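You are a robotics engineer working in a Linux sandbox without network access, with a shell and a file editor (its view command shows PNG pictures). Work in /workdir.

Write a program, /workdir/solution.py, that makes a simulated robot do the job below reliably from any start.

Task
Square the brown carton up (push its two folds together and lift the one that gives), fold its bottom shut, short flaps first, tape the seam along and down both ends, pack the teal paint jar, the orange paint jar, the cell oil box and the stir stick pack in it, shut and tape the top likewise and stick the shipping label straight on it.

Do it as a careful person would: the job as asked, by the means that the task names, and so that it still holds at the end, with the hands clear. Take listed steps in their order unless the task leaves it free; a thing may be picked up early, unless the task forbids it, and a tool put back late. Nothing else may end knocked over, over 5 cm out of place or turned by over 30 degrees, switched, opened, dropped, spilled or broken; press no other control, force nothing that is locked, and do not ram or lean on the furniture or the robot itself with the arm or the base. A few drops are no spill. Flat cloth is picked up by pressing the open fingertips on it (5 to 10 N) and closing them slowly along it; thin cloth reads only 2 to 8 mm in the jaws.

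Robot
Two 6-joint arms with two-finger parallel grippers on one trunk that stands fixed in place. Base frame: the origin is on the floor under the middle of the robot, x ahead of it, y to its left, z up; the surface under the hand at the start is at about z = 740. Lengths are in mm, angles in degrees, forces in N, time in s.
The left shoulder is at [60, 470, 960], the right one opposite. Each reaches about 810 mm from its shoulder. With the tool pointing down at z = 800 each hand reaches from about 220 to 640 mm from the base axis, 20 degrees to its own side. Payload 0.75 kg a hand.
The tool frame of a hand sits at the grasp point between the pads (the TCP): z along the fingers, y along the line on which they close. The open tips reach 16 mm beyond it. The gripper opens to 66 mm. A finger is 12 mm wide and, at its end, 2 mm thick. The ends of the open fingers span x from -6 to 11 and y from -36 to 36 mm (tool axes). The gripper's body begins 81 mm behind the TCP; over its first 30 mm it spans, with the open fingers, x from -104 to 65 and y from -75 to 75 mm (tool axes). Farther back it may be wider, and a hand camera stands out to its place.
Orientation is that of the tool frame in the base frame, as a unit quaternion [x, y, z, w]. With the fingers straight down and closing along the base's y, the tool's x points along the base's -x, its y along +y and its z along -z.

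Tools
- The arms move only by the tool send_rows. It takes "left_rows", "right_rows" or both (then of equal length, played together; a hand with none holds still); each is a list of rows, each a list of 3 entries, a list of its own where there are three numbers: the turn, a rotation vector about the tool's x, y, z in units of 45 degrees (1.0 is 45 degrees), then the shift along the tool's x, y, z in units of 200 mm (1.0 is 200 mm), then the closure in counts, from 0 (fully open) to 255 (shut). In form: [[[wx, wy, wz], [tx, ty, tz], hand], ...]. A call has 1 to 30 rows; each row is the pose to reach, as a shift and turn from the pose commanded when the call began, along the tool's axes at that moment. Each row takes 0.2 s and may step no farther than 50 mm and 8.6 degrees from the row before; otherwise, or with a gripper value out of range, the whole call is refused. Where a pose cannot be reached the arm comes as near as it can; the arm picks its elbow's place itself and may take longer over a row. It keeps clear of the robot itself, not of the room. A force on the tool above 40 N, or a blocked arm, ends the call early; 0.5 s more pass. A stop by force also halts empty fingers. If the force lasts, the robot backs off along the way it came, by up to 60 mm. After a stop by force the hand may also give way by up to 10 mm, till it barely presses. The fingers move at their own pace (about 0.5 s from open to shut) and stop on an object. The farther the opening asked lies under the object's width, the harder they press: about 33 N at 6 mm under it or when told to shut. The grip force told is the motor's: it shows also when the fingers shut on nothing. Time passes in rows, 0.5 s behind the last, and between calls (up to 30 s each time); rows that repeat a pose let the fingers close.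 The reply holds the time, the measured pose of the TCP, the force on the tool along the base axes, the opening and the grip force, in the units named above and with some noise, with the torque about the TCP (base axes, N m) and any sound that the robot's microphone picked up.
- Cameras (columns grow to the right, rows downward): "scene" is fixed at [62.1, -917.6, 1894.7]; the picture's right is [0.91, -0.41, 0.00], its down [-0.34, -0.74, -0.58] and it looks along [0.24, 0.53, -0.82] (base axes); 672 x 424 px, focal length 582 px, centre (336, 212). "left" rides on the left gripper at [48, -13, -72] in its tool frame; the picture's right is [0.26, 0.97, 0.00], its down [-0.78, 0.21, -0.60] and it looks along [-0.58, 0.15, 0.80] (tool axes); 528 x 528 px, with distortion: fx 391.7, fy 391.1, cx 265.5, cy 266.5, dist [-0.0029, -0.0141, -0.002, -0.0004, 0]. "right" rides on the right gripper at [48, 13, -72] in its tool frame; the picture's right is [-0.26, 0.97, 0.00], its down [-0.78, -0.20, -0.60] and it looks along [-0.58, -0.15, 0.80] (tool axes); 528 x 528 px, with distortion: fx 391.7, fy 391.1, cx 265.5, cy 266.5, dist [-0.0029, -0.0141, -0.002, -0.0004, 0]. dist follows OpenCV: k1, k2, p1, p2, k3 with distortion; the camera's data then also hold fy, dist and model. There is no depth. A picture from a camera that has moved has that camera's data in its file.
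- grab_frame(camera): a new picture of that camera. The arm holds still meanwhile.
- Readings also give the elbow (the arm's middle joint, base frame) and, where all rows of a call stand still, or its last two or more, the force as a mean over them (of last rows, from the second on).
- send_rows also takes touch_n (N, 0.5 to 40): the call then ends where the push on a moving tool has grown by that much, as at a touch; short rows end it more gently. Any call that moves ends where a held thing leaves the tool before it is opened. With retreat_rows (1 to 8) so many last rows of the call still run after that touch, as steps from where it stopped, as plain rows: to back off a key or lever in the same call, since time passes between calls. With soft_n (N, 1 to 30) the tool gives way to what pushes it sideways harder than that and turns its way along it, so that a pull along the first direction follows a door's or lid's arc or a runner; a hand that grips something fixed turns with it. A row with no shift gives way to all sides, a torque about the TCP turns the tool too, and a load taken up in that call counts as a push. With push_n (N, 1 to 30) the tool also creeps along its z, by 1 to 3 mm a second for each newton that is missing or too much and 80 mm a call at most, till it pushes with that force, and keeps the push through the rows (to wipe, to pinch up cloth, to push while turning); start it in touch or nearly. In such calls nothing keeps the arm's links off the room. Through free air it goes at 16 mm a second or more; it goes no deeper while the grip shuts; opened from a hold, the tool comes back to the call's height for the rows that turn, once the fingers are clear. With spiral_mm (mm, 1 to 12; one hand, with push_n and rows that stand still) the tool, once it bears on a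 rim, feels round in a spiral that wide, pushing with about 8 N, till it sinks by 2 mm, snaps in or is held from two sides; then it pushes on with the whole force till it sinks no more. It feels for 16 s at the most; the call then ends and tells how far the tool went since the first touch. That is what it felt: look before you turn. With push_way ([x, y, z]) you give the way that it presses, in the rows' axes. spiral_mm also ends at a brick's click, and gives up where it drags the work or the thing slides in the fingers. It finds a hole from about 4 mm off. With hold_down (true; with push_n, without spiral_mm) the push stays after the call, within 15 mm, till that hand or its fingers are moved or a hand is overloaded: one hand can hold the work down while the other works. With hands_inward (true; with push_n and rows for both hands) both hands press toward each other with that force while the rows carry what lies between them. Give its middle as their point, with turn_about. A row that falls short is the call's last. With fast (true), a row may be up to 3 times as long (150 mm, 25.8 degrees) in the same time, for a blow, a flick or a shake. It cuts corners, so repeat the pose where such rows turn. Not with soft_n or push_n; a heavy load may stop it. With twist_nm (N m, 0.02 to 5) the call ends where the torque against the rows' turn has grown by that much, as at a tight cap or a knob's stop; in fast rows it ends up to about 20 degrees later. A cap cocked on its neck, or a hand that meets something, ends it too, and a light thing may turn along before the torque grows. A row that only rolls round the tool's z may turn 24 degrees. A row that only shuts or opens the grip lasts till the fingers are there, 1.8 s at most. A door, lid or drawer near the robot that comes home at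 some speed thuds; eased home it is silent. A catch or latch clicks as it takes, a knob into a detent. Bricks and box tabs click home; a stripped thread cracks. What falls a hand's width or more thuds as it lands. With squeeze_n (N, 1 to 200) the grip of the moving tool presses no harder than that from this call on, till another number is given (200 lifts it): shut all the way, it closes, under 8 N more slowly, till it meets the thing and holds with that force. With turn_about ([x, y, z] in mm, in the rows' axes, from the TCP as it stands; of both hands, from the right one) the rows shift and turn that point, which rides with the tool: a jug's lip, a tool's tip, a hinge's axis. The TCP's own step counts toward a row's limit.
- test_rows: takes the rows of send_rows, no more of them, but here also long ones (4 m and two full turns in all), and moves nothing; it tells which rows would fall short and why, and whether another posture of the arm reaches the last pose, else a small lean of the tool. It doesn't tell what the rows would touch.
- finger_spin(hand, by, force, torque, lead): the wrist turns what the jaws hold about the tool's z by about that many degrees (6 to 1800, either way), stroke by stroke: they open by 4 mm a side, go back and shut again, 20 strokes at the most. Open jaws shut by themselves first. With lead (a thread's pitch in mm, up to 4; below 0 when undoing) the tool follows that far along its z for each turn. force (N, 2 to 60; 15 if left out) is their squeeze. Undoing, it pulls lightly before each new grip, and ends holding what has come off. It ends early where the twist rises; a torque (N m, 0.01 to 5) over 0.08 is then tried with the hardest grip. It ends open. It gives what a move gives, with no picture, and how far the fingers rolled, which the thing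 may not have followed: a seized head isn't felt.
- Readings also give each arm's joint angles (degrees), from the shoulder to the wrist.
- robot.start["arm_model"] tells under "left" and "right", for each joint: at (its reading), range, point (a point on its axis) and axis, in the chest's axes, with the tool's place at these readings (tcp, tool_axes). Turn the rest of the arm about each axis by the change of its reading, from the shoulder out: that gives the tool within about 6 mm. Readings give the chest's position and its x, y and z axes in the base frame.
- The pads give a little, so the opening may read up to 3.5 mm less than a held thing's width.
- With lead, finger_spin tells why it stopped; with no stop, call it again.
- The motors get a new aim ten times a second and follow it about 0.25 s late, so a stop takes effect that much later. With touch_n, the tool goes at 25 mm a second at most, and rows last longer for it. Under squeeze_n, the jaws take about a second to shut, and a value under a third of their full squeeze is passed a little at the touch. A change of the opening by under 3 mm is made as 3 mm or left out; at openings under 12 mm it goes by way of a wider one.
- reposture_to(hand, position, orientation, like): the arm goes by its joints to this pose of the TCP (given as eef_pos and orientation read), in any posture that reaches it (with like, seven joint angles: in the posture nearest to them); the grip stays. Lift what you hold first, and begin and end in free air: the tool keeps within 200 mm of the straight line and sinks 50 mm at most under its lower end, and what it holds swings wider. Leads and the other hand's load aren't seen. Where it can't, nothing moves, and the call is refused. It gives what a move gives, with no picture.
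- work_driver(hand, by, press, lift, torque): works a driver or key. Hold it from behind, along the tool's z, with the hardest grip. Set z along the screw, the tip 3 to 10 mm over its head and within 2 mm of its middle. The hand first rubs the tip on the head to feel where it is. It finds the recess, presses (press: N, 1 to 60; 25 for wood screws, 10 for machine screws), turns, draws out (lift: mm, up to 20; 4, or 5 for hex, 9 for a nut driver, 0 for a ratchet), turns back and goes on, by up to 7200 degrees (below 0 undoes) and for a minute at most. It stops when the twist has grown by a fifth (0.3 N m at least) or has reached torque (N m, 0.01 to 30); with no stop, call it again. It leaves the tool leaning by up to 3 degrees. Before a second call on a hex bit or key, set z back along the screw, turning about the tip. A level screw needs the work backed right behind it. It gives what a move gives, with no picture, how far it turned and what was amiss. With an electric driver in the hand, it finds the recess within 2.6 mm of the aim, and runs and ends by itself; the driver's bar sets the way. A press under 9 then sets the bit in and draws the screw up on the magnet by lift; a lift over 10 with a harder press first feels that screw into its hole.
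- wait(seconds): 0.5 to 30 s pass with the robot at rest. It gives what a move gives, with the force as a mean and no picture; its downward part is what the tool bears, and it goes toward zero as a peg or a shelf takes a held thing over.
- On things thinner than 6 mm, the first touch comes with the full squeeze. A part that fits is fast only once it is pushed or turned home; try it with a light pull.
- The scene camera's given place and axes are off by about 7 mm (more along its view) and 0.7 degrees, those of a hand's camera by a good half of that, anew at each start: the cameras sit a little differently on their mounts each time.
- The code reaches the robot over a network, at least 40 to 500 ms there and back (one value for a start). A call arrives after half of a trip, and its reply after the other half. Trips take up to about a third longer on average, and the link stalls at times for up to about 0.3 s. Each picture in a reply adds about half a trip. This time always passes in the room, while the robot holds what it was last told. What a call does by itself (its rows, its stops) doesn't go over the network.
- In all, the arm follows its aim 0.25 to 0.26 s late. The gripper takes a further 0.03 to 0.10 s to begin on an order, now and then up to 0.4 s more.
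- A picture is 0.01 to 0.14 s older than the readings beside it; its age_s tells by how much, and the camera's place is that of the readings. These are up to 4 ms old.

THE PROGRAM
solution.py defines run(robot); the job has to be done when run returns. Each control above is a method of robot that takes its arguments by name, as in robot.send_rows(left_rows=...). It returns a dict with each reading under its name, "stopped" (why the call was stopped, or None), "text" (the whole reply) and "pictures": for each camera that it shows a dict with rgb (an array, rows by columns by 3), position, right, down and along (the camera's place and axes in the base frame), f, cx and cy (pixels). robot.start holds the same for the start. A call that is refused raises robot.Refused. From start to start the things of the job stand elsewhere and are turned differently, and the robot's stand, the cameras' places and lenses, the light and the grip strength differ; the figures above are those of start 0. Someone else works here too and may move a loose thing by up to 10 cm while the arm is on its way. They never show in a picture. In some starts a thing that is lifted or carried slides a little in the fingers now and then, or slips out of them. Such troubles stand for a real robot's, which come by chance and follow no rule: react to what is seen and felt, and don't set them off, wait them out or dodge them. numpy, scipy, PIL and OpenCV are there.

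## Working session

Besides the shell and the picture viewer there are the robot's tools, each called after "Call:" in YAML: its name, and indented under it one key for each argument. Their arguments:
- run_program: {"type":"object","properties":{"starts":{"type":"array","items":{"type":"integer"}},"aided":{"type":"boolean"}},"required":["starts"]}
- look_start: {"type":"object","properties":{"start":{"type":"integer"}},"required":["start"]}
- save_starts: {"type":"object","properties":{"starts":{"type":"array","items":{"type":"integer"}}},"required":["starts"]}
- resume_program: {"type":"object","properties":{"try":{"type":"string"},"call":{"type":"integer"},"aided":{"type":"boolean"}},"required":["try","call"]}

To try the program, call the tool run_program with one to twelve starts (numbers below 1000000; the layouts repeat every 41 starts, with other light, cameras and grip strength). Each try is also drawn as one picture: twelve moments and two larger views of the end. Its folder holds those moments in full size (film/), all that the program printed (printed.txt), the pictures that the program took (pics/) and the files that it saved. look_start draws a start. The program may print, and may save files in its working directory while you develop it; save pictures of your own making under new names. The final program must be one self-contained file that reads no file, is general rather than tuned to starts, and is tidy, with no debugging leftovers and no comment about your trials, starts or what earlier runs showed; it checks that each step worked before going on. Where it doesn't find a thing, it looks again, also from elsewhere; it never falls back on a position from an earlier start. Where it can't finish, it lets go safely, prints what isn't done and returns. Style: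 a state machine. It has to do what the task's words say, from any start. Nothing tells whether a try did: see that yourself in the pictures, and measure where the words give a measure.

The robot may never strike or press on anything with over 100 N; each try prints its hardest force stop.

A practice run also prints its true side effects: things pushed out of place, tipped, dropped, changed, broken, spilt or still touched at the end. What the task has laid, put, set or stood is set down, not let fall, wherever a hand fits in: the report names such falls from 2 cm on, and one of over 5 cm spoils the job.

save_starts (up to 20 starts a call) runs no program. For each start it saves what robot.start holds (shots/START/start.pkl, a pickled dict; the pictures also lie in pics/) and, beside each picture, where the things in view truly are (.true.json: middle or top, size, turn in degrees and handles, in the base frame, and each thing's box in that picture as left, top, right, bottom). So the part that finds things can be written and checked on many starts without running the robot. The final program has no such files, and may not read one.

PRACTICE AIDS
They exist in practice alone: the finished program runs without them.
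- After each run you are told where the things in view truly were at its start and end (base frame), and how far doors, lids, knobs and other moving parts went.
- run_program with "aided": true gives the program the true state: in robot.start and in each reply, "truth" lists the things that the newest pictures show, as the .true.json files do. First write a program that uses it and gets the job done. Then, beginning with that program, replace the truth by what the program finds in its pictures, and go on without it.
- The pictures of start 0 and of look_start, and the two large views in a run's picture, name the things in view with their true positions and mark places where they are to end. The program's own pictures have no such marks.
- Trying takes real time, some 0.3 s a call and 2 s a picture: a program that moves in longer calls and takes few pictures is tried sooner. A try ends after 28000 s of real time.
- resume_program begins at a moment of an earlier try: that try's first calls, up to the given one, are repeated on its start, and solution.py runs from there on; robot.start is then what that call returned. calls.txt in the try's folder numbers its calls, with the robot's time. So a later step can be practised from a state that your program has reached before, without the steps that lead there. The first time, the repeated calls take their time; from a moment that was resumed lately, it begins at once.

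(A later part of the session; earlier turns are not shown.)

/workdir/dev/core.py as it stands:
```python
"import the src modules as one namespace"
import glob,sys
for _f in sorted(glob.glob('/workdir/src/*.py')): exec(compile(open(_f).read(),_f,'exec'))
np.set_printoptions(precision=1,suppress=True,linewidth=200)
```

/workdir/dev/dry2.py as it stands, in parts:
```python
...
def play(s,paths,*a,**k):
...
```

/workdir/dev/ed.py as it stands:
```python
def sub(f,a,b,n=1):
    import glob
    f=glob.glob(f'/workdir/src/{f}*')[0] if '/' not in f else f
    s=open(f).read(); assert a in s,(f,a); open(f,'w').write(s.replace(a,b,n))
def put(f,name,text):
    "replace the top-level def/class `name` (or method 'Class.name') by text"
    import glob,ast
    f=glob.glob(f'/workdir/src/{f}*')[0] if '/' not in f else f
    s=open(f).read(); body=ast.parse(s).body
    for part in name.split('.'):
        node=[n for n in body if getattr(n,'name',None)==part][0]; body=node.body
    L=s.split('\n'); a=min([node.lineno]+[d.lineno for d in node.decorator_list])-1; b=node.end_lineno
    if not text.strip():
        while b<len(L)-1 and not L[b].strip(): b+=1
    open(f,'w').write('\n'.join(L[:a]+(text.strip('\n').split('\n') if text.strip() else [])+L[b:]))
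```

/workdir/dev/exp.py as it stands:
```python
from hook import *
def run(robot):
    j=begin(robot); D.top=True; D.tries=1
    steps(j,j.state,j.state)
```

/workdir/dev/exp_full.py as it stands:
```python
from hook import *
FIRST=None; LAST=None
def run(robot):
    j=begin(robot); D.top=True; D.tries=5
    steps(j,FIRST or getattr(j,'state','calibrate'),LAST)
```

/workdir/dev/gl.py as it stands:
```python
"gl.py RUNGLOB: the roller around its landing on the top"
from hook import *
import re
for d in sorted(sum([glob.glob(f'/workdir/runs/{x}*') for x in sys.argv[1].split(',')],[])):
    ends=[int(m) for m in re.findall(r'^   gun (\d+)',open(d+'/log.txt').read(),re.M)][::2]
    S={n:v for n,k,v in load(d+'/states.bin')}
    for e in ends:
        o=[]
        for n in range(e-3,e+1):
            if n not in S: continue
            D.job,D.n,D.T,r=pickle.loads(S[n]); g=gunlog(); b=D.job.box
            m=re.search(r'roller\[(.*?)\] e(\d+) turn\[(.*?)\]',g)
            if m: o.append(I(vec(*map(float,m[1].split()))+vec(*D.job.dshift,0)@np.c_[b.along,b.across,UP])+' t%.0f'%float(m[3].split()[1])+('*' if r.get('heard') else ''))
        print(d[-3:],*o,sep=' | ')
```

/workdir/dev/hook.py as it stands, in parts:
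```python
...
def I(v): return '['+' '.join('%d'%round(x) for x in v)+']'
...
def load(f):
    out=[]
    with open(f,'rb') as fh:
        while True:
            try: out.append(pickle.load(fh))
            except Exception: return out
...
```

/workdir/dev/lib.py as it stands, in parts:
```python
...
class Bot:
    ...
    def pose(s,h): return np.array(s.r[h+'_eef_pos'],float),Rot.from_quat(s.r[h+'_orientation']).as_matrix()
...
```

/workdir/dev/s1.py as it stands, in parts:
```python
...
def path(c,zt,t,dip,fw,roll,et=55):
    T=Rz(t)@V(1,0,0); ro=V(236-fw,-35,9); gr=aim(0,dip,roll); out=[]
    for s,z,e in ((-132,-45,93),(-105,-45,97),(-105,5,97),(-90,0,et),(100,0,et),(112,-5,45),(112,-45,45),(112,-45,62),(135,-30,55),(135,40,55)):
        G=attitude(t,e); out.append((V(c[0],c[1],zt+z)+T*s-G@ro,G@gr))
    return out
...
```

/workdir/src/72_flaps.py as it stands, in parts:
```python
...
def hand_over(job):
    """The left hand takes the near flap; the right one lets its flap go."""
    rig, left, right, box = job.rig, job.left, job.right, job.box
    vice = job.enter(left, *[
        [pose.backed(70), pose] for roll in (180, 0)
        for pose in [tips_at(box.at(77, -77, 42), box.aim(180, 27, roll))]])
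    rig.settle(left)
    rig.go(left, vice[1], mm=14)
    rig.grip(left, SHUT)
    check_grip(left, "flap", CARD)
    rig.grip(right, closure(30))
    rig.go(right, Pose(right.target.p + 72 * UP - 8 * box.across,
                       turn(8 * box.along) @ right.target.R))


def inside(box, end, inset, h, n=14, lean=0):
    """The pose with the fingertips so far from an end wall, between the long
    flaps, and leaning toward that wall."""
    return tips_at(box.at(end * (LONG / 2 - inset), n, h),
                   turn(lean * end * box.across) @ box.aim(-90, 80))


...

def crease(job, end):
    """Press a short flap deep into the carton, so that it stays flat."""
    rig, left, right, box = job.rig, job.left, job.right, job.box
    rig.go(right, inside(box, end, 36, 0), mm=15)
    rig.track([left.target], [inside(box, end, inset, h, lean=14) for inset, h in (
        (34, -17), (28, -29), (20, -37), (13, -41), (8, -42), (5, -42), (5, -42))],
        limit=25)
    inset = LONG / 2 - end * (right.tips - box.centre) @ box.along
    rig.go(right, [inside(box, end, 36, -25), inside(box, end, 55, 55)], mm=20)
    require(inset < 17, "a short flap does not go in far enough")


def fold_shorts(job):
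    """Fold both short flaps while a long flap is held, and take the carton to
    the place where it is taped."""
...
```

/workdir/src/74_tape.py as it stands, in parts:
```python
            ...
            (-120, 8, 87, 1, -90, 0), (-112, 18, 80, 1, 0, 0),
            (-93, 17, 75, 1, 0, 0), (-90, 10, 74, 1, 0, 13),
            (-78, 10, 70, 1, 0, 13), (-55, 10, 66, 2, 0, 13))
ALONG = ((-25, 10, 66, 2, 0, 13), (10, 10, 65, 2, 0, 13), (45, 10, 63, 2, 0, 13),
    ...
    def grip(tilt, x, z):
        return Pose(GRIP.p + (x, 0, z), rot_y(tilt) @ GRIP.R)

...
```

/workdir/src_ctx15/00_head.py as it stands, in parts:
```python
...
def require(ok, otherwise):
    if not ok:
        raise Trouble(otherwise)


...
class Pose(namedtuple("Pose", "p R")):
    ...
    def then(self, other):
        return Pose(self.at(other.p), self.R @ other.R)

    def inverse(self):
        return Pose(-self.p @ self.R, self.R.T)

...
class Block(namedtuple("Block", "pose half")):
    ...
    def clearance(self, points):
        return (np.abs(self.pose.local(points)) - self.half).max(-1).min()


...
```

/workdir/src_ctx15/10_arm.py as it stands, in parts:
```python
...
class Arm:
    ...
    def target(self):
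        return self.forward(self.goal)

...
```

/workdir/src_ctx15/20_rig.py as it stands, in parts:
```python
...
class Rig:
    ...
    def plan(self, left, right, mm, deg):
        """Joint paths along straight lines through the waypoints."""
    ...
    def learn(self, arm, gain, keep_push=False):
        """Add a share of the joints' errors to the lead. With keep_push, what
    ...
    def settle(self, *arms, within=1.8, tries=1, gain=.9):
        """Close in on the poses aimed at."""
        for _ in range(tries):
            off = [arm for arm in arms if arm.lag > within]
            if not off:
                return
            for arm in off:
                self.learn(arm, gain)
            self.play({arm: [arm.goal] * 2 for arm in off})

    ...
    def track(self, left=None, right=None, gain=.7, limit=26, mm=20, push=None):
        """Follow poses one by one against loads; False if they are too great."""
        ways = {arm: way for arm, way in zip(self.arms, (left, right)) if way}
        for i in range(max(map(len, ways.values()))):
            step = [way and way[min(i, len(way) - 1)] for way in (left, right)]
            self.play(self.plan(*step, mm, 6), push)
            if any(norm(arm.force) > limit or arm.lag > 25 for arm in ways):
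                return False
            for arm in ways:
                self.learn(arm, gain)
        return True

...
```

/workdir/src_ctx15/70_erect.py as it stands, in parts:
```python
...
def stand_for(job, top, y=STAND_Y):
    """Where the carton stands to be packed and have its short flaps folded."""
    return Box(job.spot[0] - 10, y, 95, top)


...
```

Call:
resume_program:
  try: "133_start121"
  call: 269
  aided: true

```text
start 121: the program ran to its end; ended at 692 s after 85 calls; force stops 0; side effects: none; picture: runs/135_start121/film.png
truly, at the start (base frame, mm): brown carton middle [376.0, -233.0, 742.0], turned -74.0 degrees; teal paint jar middle [433.0, 134.0, 769.0], turned -161.0 degrees; brown carton inside top [333.0, -245.0, 818.0], turned -74.0 degrees; orange paint jar middle [339.0, 101.0, 769.0], turned -161.0 degrees; cell oil box middle [414.0, 234.0, 766.0], turned -161.0 degrees; stir stick pack middle [317.0, 200.0, 761.0], turned -161.0 degrees; shipping label middle [584.0, -3.0, 815.0], turned -53.0 degrees; brown carton left wall middle [368.0, -204.0, 748.0], turned to 2.0 degrees (shut 90.0, open 0.0); order board middle [368.0, 170.0, 744.0], turned -161.0 degrees; brown carton left top flap middle [449.0, -181.0, 748.0], turned to 0.0 degrees (shut 90.0, open 0.0); brown carton front top flap middle [461.0, -209.0, 742.0], turned to 0.0 degrees (shut 90.0, open 0.0); brown carton left bottom flap middle [286.0, -227.0, 748.0], turned to 0.0 degrees (shut 90.0, open 0.0); brown carton front bottom flap middle [290.0, -257.0, 742.0], turned to 0.0 degrees (shut 90.0, open 0.0); brown carton back wall middle [416.0, -377.0, 751.0], turned to 178.0 degrees (shut 90.0, open 0.0); brown carton back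 top flap middle [502.0, -353.0, 751.0], turned to 0.0 degrees (shut 90.0, open 0.0); brown carton back bottom flap middle [331.0, -401.0, 751.0], turned to 0.0 degrees (shut 90.0, open 0.0)
truly, at the end (base frame, mm): brown carton middle [297.0, -172.0, 866.0], turned -38.0 degrees; teal paint jar middle [433.0, 134.0, 769.0], turned -161.0 degrees; brown carton inside top [344.0, -111.0, 911.0], turned -38.0 degrees; orange paint jar middle [339.0, 101.0, 769.0], turned -161.0 degrees; cell oil box middle [414.0, 234.0, 766.0], turned -161.0 degrees; stir stick pack middle [317.0, 200.0, 761.0], turned -161.0 degrees; shipping label middle [584.0, -3.0, 815.0], turned -53.0 degrees; brown carton right bottom flap middle [400.0, -153.0, 908.0], turned to 97.7 degrees (shut 90.0, open 0.0); brown carton left bottom flap middle [290.0, -70.0, 910.0], turned to 94.6 degrees (shut 90.0, open 0.0); brown carton right wall middle [429.0, -177.0, 866.0], turned to 89.0 degrees (shut 90.0, open 0.0); brown carton front bottom flap middle [320.0, -142.0, 917.0], turned to 90.5 degrees (shut 90.0, open 0.0); brown carton left wall middle [260.0, -47.0, 866.0], turned to 89.0 degrees (shut 90.0, open 0.0); brown carton back bottom flap middle [369.0, -82.0, 917.0], turned to 90.7 degrees (shut 90.0, open 0.0); brown carton back wall middle [392.0, -52.0, 866.0], turned to 91.0 degrees (shut 90.0, open 0.0); brown carton right top flap middle [429.0, -177.0, 782.0], turned to -0.0 degrees (shut 90.0, open 0.0); brown carton left top flap middle [260.0, -47.0, 782.0], turned to 0.0 degrees (shut 90.0, open 0.0)
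truly, parts that move: brown carton left wall turns from 90 (shut) to 0 (open) degrees: 2 at the start, 2 to 135 on the way, 89 at the end; brown carton left top flap turns from 90 (shut) to 0 (open) degrees: 0 at the start, 0 to 0 on the way, 0 at the end; brown carton front top flap turns from 90 (shut) to 0 (open) degrees: 0 at the start, 0 to 4.4 on the way, 0.9 at the end; brown carton left bottom flap turns from 90 (shut) to 0 (open) degrees: 0 at the start, 0 to 157.7 on the way, 94.6 at the end; brown carton front bottom flap turns from 90 (shut) to 0 (open) degrees: 0 at the start, -2.5 to 90.6 on the way, 90.5 at the end; brown carton back wall turns from 90 (shut) to 0 (open) degrees: 178 at the start, 45 to 178 on the way, 91 at the end; brown carton back top flap turns from 90 (shut) to 0 (open) degrees: 0 at the start, -1 to 4 on the way, 2.1 at the end; brown carton back bottom flap turns from 90 (shut) to 0 (open) degrees: 0 at the start, -17.1 to 90.7 on the way, 90.7 at the end
```

```bash
cd /workdir && python3 dev/gl.py 134,135; grep -h TROUBLE runs/13[45]*/log.txt; python3 dev/tp.py 134,135
```

```text
150 | [-92 2 11] t1 | [-94 0 10] t1* | [-85 -3 10] t1* | [-83 -2 10] t7
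121 | [-91 -4 13] t1 | [-90 -3 10] t0* | [-82 -5 10] t0* | [-72 -5 9] t5
```

```bash
cd /workdir && python3 - <<'E'
import sys; sys.path.insert(0,'dev')
from ed import *
sub('74','''(-93, 17, 75, 1, 0, 0), (-90, 10, 74, 1, 0, 13),
            (-78, 10, 70, 1, 0, 13)''','''(-96, 17, 75, 1, 0, 0), (-94, 10, 74, 1, 0, 13),
            (-79, 10, 70, 1, 0, 13)''')
E
grep -n 'track(\|keep_push' src/*.py | cut -c1-140; sed -n '/^#38[6-9]/,/^#397/p' runs/133_start117/log.txt | cut -c1-120; python3 - <<'E'
import sys; sys.path.insert(0,'/workdir/dev')
from hook import *
for run in ('117','119','122'):
  L=load(f'/workdir/runs/133_start{run}/states.bin'); rows=[]
  for n,k,v in L:
    if 350<n<420:
        j=pickle.loads(v)[0]
        if j.state=='turn over' and j.box.top==ON_BOTTOM: rows.append((n,I(j.left.q),I(j.left.goal),I(j.left.pose.p),I(j.left.pose.R[:,0]*10),j.turn_y))
  for r in rows[2:4]: print(run,*r)
E
```

```text
src/20_rig.py:109:    def learn(self, arm, gain, keep_push=False):
src/20_rig.py:110:        """Add a share of the joints' errors to the lead. With keep_push, what
src/20_rig.py:116:        if keep_push and arm.push.any():
src/20_rig.py:138:    def track(self, left=None, right=None, gain=.7, limit=26, mm=20, push=None):
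src/70_erect.py:67:        rig.learn(right, .7, keep_push=True)
src/72_flaps.py:25:    rig.track(left=poses[2:8], limit=22)
src/72_flaps.py:27:    rig.track(left=poses[10:-2], limit=22)
src/72_flaps.py:67:    rig.track([left.target], stroke((-5, 15, 33, 50, 60), -50))
src/72_flaps.py:69:    rig.track([left.target], stroke((35, 55, 72), 14, 53) + stroke([88], 14)
src/72_flaps.py:77:    rig.track([left.target], [inside(box, end, inset, h, lean=14) for inset, h in (
src/74_tape.py:45:    rig.track(right=[poses[2].raised(8), poses[2]])
src/74_tape.py:89:        rig.learn(right, .35, keep_push=True)
src/74_tape.py:128:    rig.track(left=hold[1:7])
src/76_pack.py:110:    require(rig.track(**{arm.name: [poses[0].raised(up) for up in (28, 14, 0)]},
src/76_pack.py:127:    rig.track(**{arm.name: [place.raised(10)]})
#386 l [332 -111 896] e[2 2 1] F[0 12 -4] g44 r [349 -328 896] e[0 -1 1] F[7 -12 -9] g44 W88 B:92,94,90,90
#387 l [332 -111 896] e[2 2 1] F[-2 13 -6] g44 r [349 -328 898] e[0 -1 3] F[5 -12 -7] g44 W88 B:92,93,90,90
#388 l [332 -112 897] e[1 1 2] F[0 11 -6] g44 r [350 -328 899] e[1 -1 4] F[6 -13 -4] g44 W88 B:91,93,90,90
#389 l [332 -112 897] e[1 1 2] F[0 10 -5] g44 r [350 -329 898] e[0 -2 3] F[6 -12 -7] g44 W88 B:91,93,90,90
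    SHORT 390 ["left hand out of reach, approached as far as the arm can: row 6 (row 6: the arm would meet the robot's b
#392 l [336 -106 848] e[4 3 -1] F[2 -2 -5] g44 r [349 -330 835] e[0 -2 0] F[1 -2 -3] g44 W88 B:91,93,90,90
! TROUBLE 392 turn over: a pose was out of reach ['76:75', '76:67', '76:49', '20:103']
#393 l [335 -107 849] e[4 2 0] F[0 2 0] g55 W88 B:91,92,90,90
#394 r [349 -332 835] e[1 -3 0] F[0 -2 -2] g56 W88 B:91,92,90,90
#395 r [352 -372 843] e[-1 1 1] F[-3 1 -6] g56 W88 B:91,92,90,90 T:1,0,-,0
#396 r [352 -373 892] e[-1 0 0] F[7 -2 -7] g56 W88 B:91,92,90,90 T:1,0,-,0
#397 r [351 -373 942] e[-2 0 0] F[1 0 -5] g56 W88 B:91,92,90,90 T:1,0,-,0
117 394 [55 49 94 142 52 113] [56 49 94 142 51 112] [334 -91 851] [10 1 0] -220.0
117 395 [56 49 94 142 51 112] [56 49 94 142 51 112] [330 -93 851] [10 1 0] -220.0
119 379 [54 52 94 140 51 112] [54 52 94 140 51 112] [335 -85 812] [10 1 0] -220.0
119 380 [53 25 100 101 29 153] [53 25 100 102 29 152] [331 -54 947] [10 1 0] -220.0
122 396 [53 51 98 140 53 109] [54 50 98 140 53 110] [329 -64 810] [10 1 0] -200.55412323783492
122 397 [53 24 104 104 30 148] [53 23 104 104 30 148] [326 -35 945] [10 1 0] -200.55412323783492
```

```bash
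cd /workdir && cat > /tmp/pc.py <<'E'
import sys; sys.path.insert(0,'/workdir/dev')
from hook import *
for d in sorted(sum([glob.glob(f'/workdir/runs/{x}*') for x in sys.argv[1].split(',')],[])):
    low={}
    for n,k,v in load(d+'/states.bin'):
        j=pickle.loads(v)[0]
        if getattr(j,'state','calibrate')=='calibrate': continue
        for a in j.rig.arms:
            pts=a.stand.inverse().then(a.sent).at(BODY_POINTS)
            c=np.hypot(np.maximum(0,pts[:,0]-195),np.maximum(0,pts[:,2]-833)); t=PLATFORM.clearance(a.target.at(BODY_POINTS))
            key_=(j.state[:14],a.name[0]); low[key_]=min(low.get(key_,(999,)),(round(c.min()),round(t),n,I(pts[c.argmin()])))
    print(d[-3:],*[f'{k[0]}.{k[1]} {v[0]}/{v[1]} {v[3]}' for k,v in low.items() if v[0]<42],sep=' | ')
E
python3 /tmp/pc.py 129,133
```

```text
100 | bring carton.l 25/50 [220 -14 822]
101 | bring carton.l 34/18 [227 -97 845] | turn over.l 36/26 [231 17 829] | fold top short.l 41/34 [234 -14 845] | tape top.l 14/34 [203 -5 844]
103 | bring carton.l 26/23 [221 -102 822] | tape bottom.r 41/41 [235 -593 842] | turn over.l 20/26 [215 17 827] | pack orange ja.r 41/30 [236 3 835] | pack stir stic.l 39/30 [226 144 857] | fold top short.l 21/33 [216 -13 828] | tape top.l 9/34 [197 -10 842]
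105 | tape bottom.r 25/29 [219 -667 841] | turn over.l 21/19 [216 19 837] | pack teal jar.r 38/30 [232 7 841] | pack orange ja.r 38/30 [231 7 844] | pack cell oil.r 36/24 [231 6 836] | fold top short.l 23/25 [218 -14 834] | tape top.l 12/34 [190 -9 845] | tape top.r 28/32 [222 -668 841]
108 | bring carton.l 2/51 [197 -112 817] | square up.l 27/55 [222 -33 825] | stand up.r 40/44 [135 -249 873] | tape bottom.r 23/31 [216 -628 842] | turn over.l 5/19 [200 20 834] | pack teal jar.r 34/30 [227 16 843] | pack orange ja.r 37/30 [231 19 843] | pack cell oil.r 32/24 [227 21 838] | fold top short.l 13/27 [208 -16 834] | tape top.l 11/34 [189 -18 844] | tape top.r 27/35 [220 -627 842]
110
111 | bring carton.l 0/22 [176 -119 805]
t91 | bring carton.l 36/28 [231 -57 826] | square up.l 37/55 [232 1 826] | stand up.r 40/44 [136 -223 873] | tape bottom.r 36/46 [230 -679 843] | turn over.l 20/23 [214 22 836] | pack teal jar.r 31/30 [225 -13 839] | pack orange ja.r 31/30 [226 18 839] | pack cell oil.r 32/27 [227 20 835] | fold top short.l 25/29 [220 -15 834] | tape top.l 8/34 [200 -14 840]
t96 | tape bottom.r 35/32 [230 -618 838] | turn over.l 11/26 [205 19 835]
t98 | bring carton.l 0/19 [180 -59 801] | pack stir stic.l 37/41 [230 -3 847] | fold top short.l 38/80 [196 -56 871] | tape top.l 37/52 [218 -7 862]
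117 | bring carton.l 0/24 [192 -82 798] | square up.l 15/57 [207 -76 843] | tape bottom.r 25/31 [219 -582 839] | turn over.l 0/20 [191 -19 832] | pack teal jar.l 41/43 [235 -60 845] | pack teal jar.r 38/22 [233 9 836] | pack orange ja.l 41/43 [235 -60 845] | pack orange ja.r 37/22 [232 9 834] | pack cell oil.l 34/39 [227 245 845] | pack cell oil.r 34/17 [222 -53 854] | pack stir stic.l 27/29 [216 165 850] | fold top short.l 4/24 [199 -22 823] | tape top.l 9/34 [170 -18 842] | tape top.r 41/47 [236 -586 839] | stick label.l 32/38 [205 -69 864]
119 | square up.l 28/45 [223 -15 827] | tape bottom.r 36/36 [229 -618 844] | turn over.l 18/26 [213 19 837] | pack teal jar.r 31/25 [216 0 856] | pack orange ja.r 39/33 [225 4 858] | pack cell oil.r 36/32 [225 6 853] | fold top short.l 27/34 [220 -24 844] | tape top.l 10/34 [200 -13 842] | tape top.r 41/42 [235 -618 844]
121 | bring carton.l 33/32 [228 0 834] | square up.l 41/66 [236 -10 832] | tape bottom.r 32/29 [226 -626 842] | turn over.l 26/29 [220 17 840] | pack stir stic.l 40/39 [233 201 847] | fold top short.l 32/34 [227 -16 840] | tape top.l 17/34 [201 -14 849] | tape top.r 35/33 [229 -643 842]
122 | bring carton.l 7/15 [202 -93 816] | square up.l 41/74 [236 -9 821] | tape bottom.r 38/41 [233 -572 820] | turn over.l 1/20 [196 39 830] | pack teal jar.r 34/22 [229 16 832] | pack orange ja.r 33/22 [217 15 858] | pack cell oil.r 26/20 [215 10 850] | fold top short.l 9/24 [201 -20 840] | tape top.l 11/34 [171 -22 844] | stick label.l 40/35 [235 -15 832]
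128 | bring carton.l 26/16 [221 -97 835] | tape bottom.r 18/16 [213 -759 832] | turn over.l 29/29 [224 18 830] | pack orange ja.r 40/31 [224 8 861] | pack cell oil.r 36/31 [224 6 854] | fold top short.l 24/31 [218 -25 843] | tape top.l 15/34 [207 -9 843] | tape top.r 23/19 [215 -757 845]
140 | bring carton.l 0/23 [194 -61 802] | square up.l 35/67 [230 1 826] | turn over.l 8/23 [203 18 824] | pack teal jar.r 32/27 [216 11 857] | pack orange ja.r 35/27 [230 17 833] | pack cell oil.r 32/28 [218 14 855] | fold top short.l 11/29 [206 -23 835] | tape top.l 11/34 [191 -15 844]
143 | tape top.l 40/45 [222 0 862]
147 | square up.l 35/61 [230 -9 824] | turn over.l 8/20 [203 18 832] | pack teal jar.l 36/30 [225 128 854] | pack teal jar.r 40/25 [224 9 861] | pack orange ja.r 41/27 [225 10 861] | pack cell oil.r 37/25 [224 8 857] | pack stir stic.l 8/12 [203 -47 833] | fold top short.l 7/27 [202 -10 821] | tape top.l 9/34 [184 -31 842]
150 | square up.l 22/35 [217 -31 821] | tape bottom.r 30/31 [225 -768 830] | turn over.l 5/23 [200 22 825] | pack orange ja.r 38/27 [223 7 858] | pack cell oil.r 35/29 [224 6 853] | fold top short.l 13/29 [208 37 832] | tape top.l 7/34 [192 -11 840]
161
```

```bash
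cd /workdir && python3 - <<'E'
import sys; sys.path.insert(0,'dev')
from ed import *
sub('70','Box(job.spot[0] - 10, y, 95, top)','Box(max(job.spot[0] - 10, 360), y, 95, top)')
sub('20','''    def learn(self, arm, gain, keep_push=False):
        """Add a share of the joints' errors to the lead. With keep_push, what
        would change the force of the push is left out."""''','''    def learn(self, arm, gain, keep_push=True):
        """Add a share of the joints' errors to the lead. With keep_push, what
        would change the force of the push is left out."""''')
sub('20','''            for arm in off:
                self.learn(arm, gain)''','''            for arm in off:
                self.learn(arm, gain, keep_push=False)''')
sub('20','def track(self, left=None, right=None, gain=.7, limit=26, mm=20, push=None):','def track(self, left=None, right=None, limit=26):')
sub('20','self.play(self.plan(*step, mm, 6), push)','self.play(self.plan(*step, 20, 6))')
sub('20','''            for arm in ways:
                self.learn(arm, gain)''','''            for arm in ways:
                self.learn(arm, .7)''')
sub('70','.7, keep_push=True)','.7)')
sub('74','.35, keep_push=True)','.35)')
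sub('72','''    rig.grip(left, SHUT)
''','''    rig.grip(left, SHUT, push={left: -UP})
''')
put('72','crease','''
def crease(job, end):
    """Press a short flap deep into the carton, so that it stays flat; farther
    while the carton is an open tube, which gives way."""
    rig, left, right, box = job.rig, job.left, job.right, job.box
    last = 5 if box.top == ON_FLAPS else 12
    rig.go(right, inside(box, end, 36, 0), mm=15)
    rig.track([left.target], [inside(box, end, inset, h, lean=14) for inset, h in (
        (34, -17), (28, -29), (20, -37), (14, -41), (last + 2, -42), (last, -42),
        (last, -42))], limit=25)
    inset = LONG / 2 - end * (right.tips - box.centre) @ box.along
    rig.go(right, [inside(box, end, 36, -25), inside(box, end, 55, 55)], mm=20)
    require(inset < 18, "a short flap does not go in far enough")
''')
E
cp dev/exp_full.py dev/exp.py; python3 dev/dry2.py 2>&1 | grep -E 'FAIL|:' | sed 's/ c[0-9]* p[0-9]*//'
```

```text
4 x402 squeeze49:rgun=16 roll_over68:rgun=16 
6 x350 open_cart105:rgun=19 squeeze49:rgun=10 roll_over68:rgun=10 roll_over69:rgun=12 
8 x350 roll_over68:rgun=20 
10 x360 open_cart105:rgun=12 squeeze49:rgun=8 roll_over68:rgun=9 roll_over69:rgun=11 
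13 x402 squeeze49:rgun=8 roll_over68:rgun=9 roll_over69:rgun=14 
14 x350 roll_over68:rgun=20 
15 x350 open_cart105:rgun=6 press_fol54:rgun=19 
16 x350 roll_over68:rgun=20 
17 x354 roll_over68:rgun=17 
20 x411 roll_over69:lgoods=4 
22 x381 squeeze49:rgun=9 roll_over68:rgun=9 
25 x360 squeeze49:rgun=8 roll_over68:rgun=9 
28 x405 open_cart105:rgun=17 press_fol54:rgun=20 roll_over68:rgun=20 
30 x415 open_cart105:rgun=8 roll_over68:rgun=15 
32 x354 open_cart105:rgun=6 press_fol54:rgun=19 squeeze49:rgun=11 roll_over68:rgun=11 roll_over69:rgun=10 
36 x354 open_cart105:rgun=11 squeeze49:rgun=8 roll_over68:rgun=9 roll_over69:rgun=12 
38 x402 squeeze49:rgun=14 roll_over68:rgun=15 
```

Call:
run_program:
  starts: [123,124,125,126,127,129,130,131,132,133,134,135]
  aided: true

```text
start 123: the program ran to its end; ended at 1661 s after 914 calls; force stops 0; side effects: none; picture: runs/136_start123/film.png
truly, at the start (base frame, mm): teal paint jar middle [441.0, 78.0, 769.0], turned -94.0 degrees; brown carton inside top [313.0, -268.0, 818.0], turned -83.0 degrees; orange paint jar middle [434.0, -21.0, 769.0], turned -94.0 degrees; cell oil box middle [343.0, 101.0, 766.0], turned -94.0 degrees; stir stick pack middle [335.0, -2.0, 761.0], turned -94.0 degrees; shipping label middle [558.0, -1.0, 815.0], turned -111.0 degrees; brown carton back wall middle [376.0, -412.0, 751.0], turned to 178.0 degrees (shut 90.0, open 0.0); brown carton back top flap middle [464.0, -401.0, 751.0], turned to 0.0 degrees (shut 90.0, open 0.0); brown carton left wall middle [354.0, -233.0, 748.0], turned to 2.0 degrees (shut 90.0, open 0.0); brown carton front top flap middle [446.0, -252.0, 742.0], turned to 0.0 degrees (shut 90.0, open 0.0); brown carton right wall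 middle [380.0, -442.0, 744.0], turned to 2.0 degrees (shut 90.0, open 0.0); brown carton left top flap middle [438.0, -223.0, 748.0], turned to 0.0 degrees (shut 90.0, open 0.0); brown carton right top flap middle [464.0, -431.0, 744.0], turned to -0.0 degrees (shut 90.0, open 0.0); brown carton back bottom flap middle [288.0, -423.0, 751.0], turned to 0.0 degrees (shut 90.0, open 0.0); brown carton front bottom flap middle [269.0, -274.0, 742.0], turned to 0.0 degrees (shut 90.0, open 0.0); brown carton left bottom flap middle [269.0, -243.0, 748.0], turned to 0.0 degrees (shut 90.0, open 0.0)
truly, at the end (base frame, mm): brown carton middle [408.0, -167.0, 792.0], turned -38.0 degrees; shipping label middle [379.0, -204.0, 845.0], turned -131.0 degrees; brown carton right top flap middle [414.0, -271.0, 838.0], turned to 91.9 degrees (shut 90.0, open 0.0); brown carton back top flap middle [339.0, -259.0, 843.0], turned to 90.4 degrees (shut 90.0, open 0.0); brown carton back wall middle [315.0, -289.0, 792.0], turned to 91.5 degrees (shut 90.0, open 0.0); brown carton right wall middle [445.0, -294.0, 792.0], turned to 88.5 degrees (shut 90.0, open 0.0); brown carton front top flap middle [384.0, -197.0, 843.0], turned to 90.4 degrees (shut 90.0, open 0.0); brown carton left top flap middle [308.0, -184.0, 838.0], turned to 91.8 degrees (shut 90.0, open 0.0); red tape gun middle [470.0, -671.0, 777.0], turned -5.0 degrees; tape gun board middle [464.0, -681.0, 744.0], turned -98.0 degrees
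truly, parts that move: brown carton back wall turns from 90 (shut) to 0 (open) degrees: 178 at the start, 45 to 178 on the way, 91.5 at the end; brown carton back top flap turns from 90 (shut) to 0 (open) degrees: 0 at the start, -1.3 to 90.4 on the way, 90.4 at the end; brown carton left wall turns from 90 (shut) to 0 (open) degrees: 2 at the start, 2 to 135 on the way, 88.5 at the end; brown carton front top flap turns from 90 (shut) to 0 (open) degrees: 0 at the start, -1.4 to 90.5 on the way, 90.4 at the end; brown carton right wall turns from 90 (shut) to 0 (open) degrees: 2 at the start, 2 to 135 on the way, 88.5 at the end; brown carton left top flap turns from 90 (shut) to 0 (open) degrees: 0 at the start, 0 to 159.3 on the way, 91.8 at the end; brown carton right top flap turns from 90 (shut) to 0 (open) degrees: -0 at the start, -0 to 164.9 on the way, 91.9 at the end; brown carton back bottom flap turns from 90 (shut) to 0 (open) degrees: 0 at the start, -18.3 to 90.6 on the way, 90 at the end

start 124: the program ran to its end; ended at 1906 s after 907 calls; force stops 1, the hardest at 53 N; side effects: none; picture: runs/136_start124/film.png
truly, at the start (base frame, mm): brown carton middle [378.0, -191.0, 742.0], turned -88.0 degrees; teal paint jar middle [322.0, 142.0, 769.0], turned 5.0 degrees; brown carton inside top [334.0, -193.0, 818.0], turned -88.0 degrees; orange paint jar middle [421.0, 152.0, 769.0], turned 5.0 degrees; cell oil box middle [316.0, 41.0, 766.0], turned 5.0 degrees; stir stick pack middle [419.0, 51.0, 761.0], turned 5.0 degrees; shipping label middle [580.0, 50.0, 815.0], turned -115.0 degrees; order board middle [377.0, 92.0, 744.0], turned 5.0 degrees; brown carton left wall middle [377.0, -161.0, 748.0],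 turned to 2.0 degrees (shut 90.0, open 0.0); brown carton left bottom flap middle [293.0, -164.0, 748.0], turned to 0.0 degrees (shut 90.0, open 0.0); brown carton front bottom flap middle [290.0, -194.0, 742.0], turned to 0.0 degrees (shut 90.0, open 0.0); brown carton back wall middle [383.0, -341.0, 751.0], turned to 178.0 degrees (shut 90.0, open 0.0); brown carton back bottom flap middle [294.0, -344.0, 751.0], turned to 0.0 degrees (shut 90.0, open 0.0); brown carton left top flap middle [462.0, -159.0, 748.0], turned to 0.0 degrees (shut 90.0, open 0.0); brown carton front top flap middle [467.0, -189.0, 742.0], turned to 0.0 degrees (shut 90.0, open 0.0); brown carton back top flap middle [472.0, -338.0, 751.0], turned to 0.0 degrees (shut 90.0, open 0.0)
truly, at the end (base frame, mm): brown carton middle [406.0, -99.0, 792.0], turned -37.0 degrees; shipping label middle [379.0, -138.0, 845.0], turned -131.0 degrees; brown carton back top flap middle [337.0, -191.0, 843.0], turned to 90.8 degrees (shut 90.0, open 0.0); red tape gun middle [476.0, -647.0, 777.0], turned -4.0 degrees; brown carton right wall middle [445.0, -225.0, 792.0], turned to 89.7 degrees (shut 90.0, open 0.0); brown carton front top flap middle [383.0, -129.0, 842.0], turned to 90.9 degrees (shut 90.0, open 0.0); tape gun board middle [470.0, -657.0, 744.0], turned -96.0 degrees
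truly, parts that move: brown carton left wall turns from 90 (shut) to 0 (open) degrees: 2 at the start, 2 to 135 on the way, 89.7 at the end; brown carton left bottom flap turns from 90 (shut) to 0 (open) degrees: 0 at the start, 0 to 160.2 on the way, 89.7 at the end; brown carton front bottom flap turns from 90 (shut) to 0 (open) degrees: 0 at the start, -2 to 90.7 on the way, 90 at the end; brown carton back wall turns from 90 (shut) to 0 (open) degrees: 178 at the start, 45 to 178 on the way, 90.3 at the end; brown carton back bottom flap turns from 90 (shut) to 0 (open) degrees: 0 at the start, -18.2 to 90.8 on the way, 90 at the end; brown carton left top flap turns from 90 (shut) to 0 (open) degrees: 0 at the start, 0 to 160.7 on the way, 98.8 at the end; brown carton front top flap turns from 90 (shut) to 0 (open) degrees: 0 at the start, -1.7 to 91 on the way, 90.9 at the end; brown carton back top flap turns from 90 (shut) to 0 (open) degrees: 0 at the start, -1.2 to 91 on the way, 90.8 at the end

start 125: the program ran to its end; ended at 1630 s after 919 calls; force stops 0; side effects: none; picture: runs/136_start125/film.png
truly, at the start (base frame, mm): brown carton middle [387.0, -225.0, 742.0], turned -72.0 degrees; teal paint jar middle [300.0, 44.0, 769.0], turned 67.0 degrees; brown carton inside top [345.0, -238.0, 818.0], turned -72.0 degrees; orange paint jar middle [339.0, 136.0, 769.0], turned 67.0 degrees; cell oil box middle [386.0, -9.0, 766.0], turned 67.0 degrees; stir stick pack middle [426.0, 85.0, 761.0], turned 67.0 degrees; shipping label middle [581.0, -27.0, 815.0], turned -116.0 degrees; brown carton back wall middle [433.0, -367.0, 751.0], turned to 178.0 degrees (shut 90.0, open 0.0); brown carton back bottom flap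 middle [349.0, -395.0, 751.0], turned to 0.0 degrees (shut 90.0, open 0.0); brown carton right wall middle [443.0, -396.0, 744.0], turned to 2.0 degrees (shut 90.0, open 0.0); brown carton right bottom flap middle [362.0, -422.0, 744.0], turned to -0.0 degrees (shut 90.0, open 0.0); brown carton back top flap middle [518.0, -340.0, 751.0], turned to 0.0 degrees (shut 90.0, open 0.0); brown carton front bottom flap middle [303.0, -252.0, 742.0], turned to 0.0 degrees (shut 90.0, open 0.0); brown carton left wall middle [378.0, -196.0, 748.0], turned to 2.0 degrees (shut 90.0, open 0.0); brown carton right top flap middle [523.0, -370.0, 744.0], turned to -0.0 degrees (shut 90.0, open 0.0); brown carton left bottom flap middle [297.0, -222.0, 748.0], turned to 0.0 degrees (shut 90.0, open 0.0)
truly, at the end (base frame, mm): brown carton middle [410.0, -154.0, 792.0], turned -39.0 degrees; shipping label middle [382.0, -189.0, 845.0], turned -132.0 degrees; brown carton right top flap middle [416.0, -258.0, 838.0], turned to 92.4 degrees (shut 90.0, open 0.0); brown carton back top flap middle [340.0, -245.0, 843.0], turned to 90.4 degrees (shut 90.0, open 0.0); brown carton right wall middle [446.0, -282.0, 792.0], turned to 88.6 degrees (shut 90.0, open 0.0); brown carton back wall middle [316.0, -275.0, 792.0], turned to 91.4 degrees (shut 90.0, open 0.0); brown carton front top flap middle [386.0, -183.0, 843.0], turned to 90.4 degrees (shut 90.0, open 0.0); brown carton left top flap middle [310.0, -170.0, 838.0], turned to 92.1 degrees (shut 90.0, open 0.0); red tape gun middle [451.0, -709.0, 777.0], turned 3.0 degrees
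truly, parts that move: brown carton back wall turns from 90 (shut) to 0 (open) degrees: 178 at the start, 45 to 178 on the way, 91.4 at the end; brown carton back bottom flap turns from 90 (shut) to 0 (open) degrees: 0 at the start, -15.6 to 90.6 on the way, 90 at the end; brown carton right wall turns from 90 (shut) to 0 (open) degrees: 2 at the start, 2 to 135 on the way, 88.6 at the end; brown carton right bottom flap turns from 90 (shut) to 0 (open) degrees: -0 at the start, -0 to 165.1 on the way, 89.7 at the end; brown carton back top flap turns from 90 (shut) to 0 (open) degrees: 0 at the start, -1.4 to 90.5 on the way, 90.4 at the end; brown carton front bottom flap turns from 90 (shut) to 0 (open) degrees: 0 at the start, -2.7 to 90.5 on the way, 90 at the end; brown carton left wall turns from 90 (shut) to 0 (open) degrees: 2 at the start, 2 to 135 on the way, 88.6 at the end; brown carton right top flap turns from 90 (shut) to 0 (open) degrees: -0 at the start, -0 to 165.2 on the way, 92.4 at the end

start 126: the program ran to its end; ended at 1683 s after 925 calls; force stops 0; side effects: none; picture: runs/136_start126/film.png
truly, at the start (base frame, mm): brown carton middle [421.0, -201.0, 742.0], turned -100.0 degrees; teal paint jar middle [379.0, 29.0, 769.0], turned 82.0 degrees; brown carton inside top [377.0, -193.0, 818.0], turned -100.0 degrees; orange paint jar middle [392.0, 128.0, 769.0], turned 82.0 degrees; cell oil box middle [476.0, 0.0, 766.0], turned 82.0 degrees; stir stick pack middle [490.0, 102.0, 761.0], turned 82.0 degrees; shipping label middle [611.0, 68.0, 815.0], turned -93.0 degrees; brown carton left bottom flap middle [343.0, -156.0, 748.0], turned to 0.0 degrees (shut 90.0, open 0.0); brown carton left wall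 middle [426.0, -171.0, 748.0], turned to 2.0 degrees (shut 90.0, open 0.0); brown carton front bottom flap middle [334.0, -185.0, 742.0], turned to 0.0 degrees (shut 90.0, open 0.0); brown carton left top flap middle [510.0, -187.0, 748.0], turned to 0.0 degrees (shut 90.0, open 0.0); brown carton front top flap middle [508.0, -217.0, 742.0], turned to 0.0 degrees (shut 90.0, open 0.0); brown carton back bottom flap middle [307.0, -332.0, 751.0], turned to 0.0 degrees (shut 90.0, open 0.0); brown carton back wall middle [394.0, -348.0, 751.0], turned to 178.0 degrees (shut 90.0, open 0.0); brown carton back top flap middle [481.0, -364.0, 751.0], turned to 0.0 degrees (shut 90.0, open 0.0); order board middle [440.0, 71.0, 744.0], turned 82.0 degrees
truly, at the end (base frame, mm): brown carton middle [456.0, -132.0, 792.0], turned -38.0 degrees; shipping label middle [429.0, -170.0, 845.0], turned -131.0 degrees; brown carton back top flap middle [389.0, -226.0, 843.0], turned to 90.4 degrees (shut 90.0, open 0.0); brown carton right top flap middle [464.0, -237.0, 837.0], turned to 93.4 degrees (shut 90.0, open 0.0); brown carton back wall middle [366.0, -256.0, 792.0], turned to 91.9 degrees (shut 90.0, open 0.0); red tape gun middle [487.0, -603.0, 777.0], turned -5.0 degrees; brown carton right wall middle [495.0, -260.0, 792.0], turned to 88.1 degrees (shut 90.0, open 0.0); tape gun board middle [481.0, -614.0, 744.0], turned -98.0 degrees; brown carton front top flap middle [433.0, -162.0, 843.0], turned to 90.3 degrees (shut 90.0, open 0.0); brown carton left top flap middle [358.0, -151.0, 839.0], turned to 90.8 degrees (shut 90.0, open 0.0)
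truly, parts that move: brown carton left bottom flap turns from 90 (shut) to 0 (open) degrees: 0 at the start, 0 to 157.8 on the way, 89.7 at the end; brown carton left wall turns from 90 (shut) to 0 (open) degrees: 2 at the start, 2 to 135 on the way, 88.1 at the end; brown carton front bottom flap turns from 90 (shut) to 0 (open) degrees: 0 at the start, -2.1 to 90.4 on the way, 89.9 at the end; brown carton left top flap turns from 90 (shut) to 0 (open) degrees: 0 at the start, 0 to 160.8 on the way, 90.8 at the end; brown carton front top flap turns from 90 (shut) to 0 (open) degrees: 0 at the start, -1.7 to 90.4 on the way, 90.3 at the end; brown carton back bottom flap turns from 90 (shut) to 0 (open) degrees: 0 at the start, -17.3 to 90.5 on the way, 89.9 at the end; brown carton back wall turns from 90 (shut) to 0 (open) degrees: 178 at the start, 45 to 178 on the way, 91.9 at the end; brown carton back top flap turns from 90 (shut) to 0 (open) degrees: 0 at the start, -1.4 to 90.4 on the way, 90.4 at the end

start 127: the program ran to its end; ended at 2264 s after 1101 calls; force stops 0; side effects: none; picture: runs/136_start127/film.png
truly, at the start (base frame, mm): brown carton middle [414.0, -203.0, 742.0], turned -97.0 degrees; teal paint jar middle [340.0, 51.0, 769.0], turned 71.0 degrees; brown carton inside top [369.0, -197.0, 818.0], turned -97.0 degrees; orange paint jar middle [373.0, 145.0, 769.0], turned 71.0 degrees; cell oil box middle [429.0, 4.0, 766.0], turned 71.0 degrees; stir stick pack middle [463.0, 101.0, 761.0], turned 71.0 degrees; shipping label middle [606.0, 105.0, 815.0], turned -91.0 degrees; brown carton back top flap middle [483.0, -362.0, 751.0], turned to 0.0 degrees (shut 90.0, open 0.0); brown carton back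 wall middle [395.0, -351.0, 751.0], turned to 178.0 degrees (shut 90.0, open 0.0); brown carton right top flap middle [476.0, -392.0, 744.0], turned to -0.0 degrees (shut 90.0, open 0.0); brown carton right wall middle [391.0, -382.0, 744.0], turned to 2.0 degrees (shut 90.0, open 0.0); brown carton front top flap middle [502.0, -214.0, 742.0], turned to 0.0 degrees (shut 90.0, open 0.0); brown carton left top flap middle [502.0, -183.0, 748.0], turned to 0.0 degrees (shut 90.0, open 0.0); brown carton left wall middle [417.0, -173.0, 748.0], turned to 2.0 degrees (shut 90.0, open 0.0); brown carton back bottom flap middle [307.0, -340.0, 751.0], turned to 0.0 degrees (shut 90.0, open 0.0); brown carton right bottom flap middle [307.0, -371.0, 744.0], turned to -0.0 degrees (shut 90.0, open 0.0)
truly, at the end (base frame, mm): brown carton middle [464.0, -141.0, 792.0], turned -39.0 degrees; shipping label middle [434.0, -177.0, 845.0], turned -132.0 degrees; brown carton back top flap middle [391.0, -231.0, 843.0], turned to 90.5 degrees (shut 90.0, open 0.0); brown carton right top flap middle [469.0, -244.0, 837.0], turned to 93.5 degrees (shut 90.0, open 0.0); red tape gun middle [491.0, -566.0, 777.0], turned 20.0 degrees; brown carton back wall middle [366.0, -260.0, 792.0], turned to 89.7 degrees (shut 90.0, open 0.0); brown carton right wall middle [498.0, -268.0, 792.0], turned to 90.3 degrees (shut 90.0, open 0.0); tape gun board middle [487.0, -574.0, 744.0], turned -74.0 degrees; brown carton front top flap middle [440.0, -171.0, 843.0], turned to 90.5 degrees (shut 90.0, open 0.0); brown carton left top flap middle [362.0, -158.0, 837.0], turned to 92.7 degrees (shut 90.0, open 0.0)
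truly, parts that move: brown carton back top flap turns from 90 (shut) to 0 (open) degrees: 0 at the start, -2 to 90.6 on the way, 90.5 at the end; brown carton back wall turns from 90 (shut) to 0 (open) degrees: 178 at the start, 45 to 178 on the way, 89.7 at the end; brown carton right top flap turns from 90 (shut) to 0 (open) degrees: -0 at the start, -0 to 161.5 on the way, 93.5 at the end; brown carton right wall turns from 90 (shut) to 0 (open) degrees: 2 at the start, 2 to 135 on the way, 90.3 at the end; brown carton front top flap turns from 90 (shut) to 0 (open) degrees: 0 at the start, -1.5 to 90.5 on the way, 90.5 at the end; brown carton left top flap turns from 90 (shut) to 0 (open) degrees: 0 at the start, 0 to 161.9 on the way, 92.7 at the end; brown carton left wall turns from 90 (shut) to 0 (open) degrees: 2 at the start, 2 to 135 on the way, 90.3 at the end; brown carton back bottom flap turns from 90 (shut) to 0 (open) degrees: 0 at the start, -19.6 to 90.8 on the way, 90 at the end

start 129: the program ran to its end; ended at 1626 s after 939 calls; force stops 0; side effects: none; picture: runs/136_start129/film.png
truly, at the start (base frame, mm): brown carton middle [370.0, -148.0, 742.0], turned -75.0 degrees; teal paint jar middle [424.0, 224.0, 769.0], turned -90.0 degrees; brown carton inside top [327.0, -159.0, 818.0], turned -75.0 degrees; orange paint jar middle [424.0, 124.0, 769.0], turned -90.0 degrees; cell oil box middle [324.0, 239.0, 766.0], turned -90.0 degrees; stir stick pack middle [324.0, 136.0, 761.0], turned -90.0 degrees; shipping label middle [546.0, 136.0, 815.0], turned -82.0 degrees; brown carton left wall middle [362.0, -118.0, 748.0], turned to 2.0 degrees (shut 90.0, open 0.0); brown carton left bottom flap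 middle [280.0, -140.0, 748.0], turned to 0.0 degrees (shut 90.0, open 0.0); brown carton front bottom flap middle [284.0, -170.0, 742.0], turned to 0.0 degrees (shut 90.0, open 0.0); brown carton left top flap middle [444.0, -97.0, 748.0], turned to 0.0 degrees (shut 90.0, open 0.0); order board middle [369.0, 174.0, 744.0], turned -90.0 degrees; brown carton front top flap middle [456.0, -125.0, 742.0], turned to 0.0 degrees (shut 90.0, open 0.0); brown carton back wall middle [408.0, -293.0, 751.0], turned to 178.0 degrees (shut 90.0, open 0.0); brown carton back bottom flap middle [322.0, -315.0, 751.0], turned to 0.0 degrees (shut 90.0, open 0.0); brown carton back top flap middle [494.0, -270.0, 751.0], turned to 0.0 degrees (shut 90.0, open 0.0)
truly, at the end (base frame, mm): brown carton middle [404.0, -100.0, 792.0], turned -36.0 degrees; shipping label middle [375.0, -137.0, 845.0], turned -129.0 degrees; red tape gun middle [438.0, -507.0, 777.0], turned 16.0 degrees; tape gun board middle [439.0, -517.0, 744.0], turned -77.0 degrees; brown carton back top flap middle [337.0, -194.0, 843.0], turned to 90.4 degrees (shut 90.0, open 0.0); rumpled yellow t-shirt middle [607.0, 333.0, 776.0], its own corners (two of the hem, then the upper outer ends) [[607.0, 413.0, 742.0], [618.0, 340.0, 742.0], [515.0, 286.0, 741.0], [690.0, 388.0, 741.0]], the middle of its top edge [594.0, 251.0, 745.0], 19% lying open; brown carton front top flap middle [382.0, -131.0, 843.0], turned to 90.5 degrees (shut 90.0, open 0.0)
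truly, parts that move: brown carton left wall turns from 90 (shut) to 0 (open) degrees: 2 at the start, 2 to 135 on the way, 89.4 at the end; brown carton left bottom flap turns from 90 (shut) to 0 (open) degrees: 0 at the start, 0 to 158.4 on the way, 89.7 at the end; brown carton front bottom flap turns from 90 (shut) to 0 (open) degrees: 0 at the start, -2.1 to 90.6 on the way, 90 at the end; brown carton left top flap turns from 90 (shut) to 0 (open) degrees: 0 at the start, 0 to 160.8 on the way, 93.6 at the end; brown carton front top flap turns from 90 (shut) to 0 (open) degrees: 0 at the start, -1.5 to 90.6 on the way, 90.5 at the end; brown carton back wall turns from 90 (shut) to 0 (open) degrees: 178 at the start, 45 to 178 on the way, 90.6 at the end; brown carton back bottom flap turns from 90 (shut) to 0 (open) degrees: 0 at the start, -16.7 to 90.6 on the way, 90 at the end; brown carton back top flap turns from 90 (shut) to 0 (open) degrees: 0 at the start, -1.7 to 90.5 on the way, 90.4 at the end

start 130: the program ran to its end; ended at 1825 s after 920 calls; force stops 0; side effects: none; picture: runs/136_start130/film.png
truly, at the start (base frame, mm): brown carton middle [393.0, -88.0, 742.0], turned -87.0 degrees; teal paint jar middle [440.0, 258.0, 769.0], turned -91.0 degrees; brown carton inside top [349.0, -90.0, 818.0], turned -87.0 degrees; orange paint jar middle [438.0, 158.0, 769.0], turned -91.0 degrees; cell oil box middle [341.0, 275.0, 766.0], turned -91.0 degrees; stir stick pack middle [339.0, 172.0, 761.0], turned -91.0 degrees; shipping label middle [576.0, 122.0, 815.0], turned -91.0 degrees; order board middle [384.0, 209.0, 744.0], turned -91.0 degrees; label feeder middle [602.0, 121.0, 777.0], turned -91.0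 degrees; brown carton left bottom flap middle [307.0, -62.0, 748.0], turned to 0.0 degrees (shut 90.0, open 0.0); rumpled yellow t-shirt middle [607.0, 283.0, 776.0], its own corners (two of the hem, then the upper outer ends) [[607.0, 363.0, 742.0], [618.0, 290.0, 742.0], [515.0, 236.0, 741.0], [690.0, 338.0, 741.0]], the middle of its top edge [594.0, 201.0, 745.0], 19% lying open; brown carton front bottom flap middle [305.0, -92.0, 742.0], turned to 0.0 degrees (shut 90.0, open 0.0); brown carton left wall middle [392.0, -58.0, 748.0], turned to 2.0 degrees (shut 90.0, open 0.0); brown carton left top flap middle [477.0, -53.0, 748.0], turned to 0.0 degrees (shut 90.0, open 0.0); brown carton back bottom flap middle [312.0, -242.0, 751.0], turned to 0.0 degrees (shut 90.0, open 0.0); brown carton front top flap middle [482.0, -83.0, 742.0], turned to 0.0 degrees (shut 90.0, open 0.0)
truly, at the end (base frame, mm): brown carton middle [407.0, -108.0, 792.0], turned -38.0 degrees; red tape gun middle [465.0, -587.0, 777.0], turned -12.0 degrees; brown carton back top flap middle [337.0, -199.0, 843.0], turned to 90.6 degrees (shut 90.0, open 0.0); tape gun board middle [452.0, -590.0, 744.0], turned -104.0 degrees; brown carton back wall middle [313.0, -230.0, 792.0], turned to 90.5 degrees (shut 90.0, open 0.0); brown carton right wall middle [445.0, -235.0, 792.0], turned to 89.5 degrees (shut 90.0, open 0.0); brown carton front top flap middle [384.0, -138.0, 843.0], turned to 90.7 degrees (shut 90.0, open 0.0)
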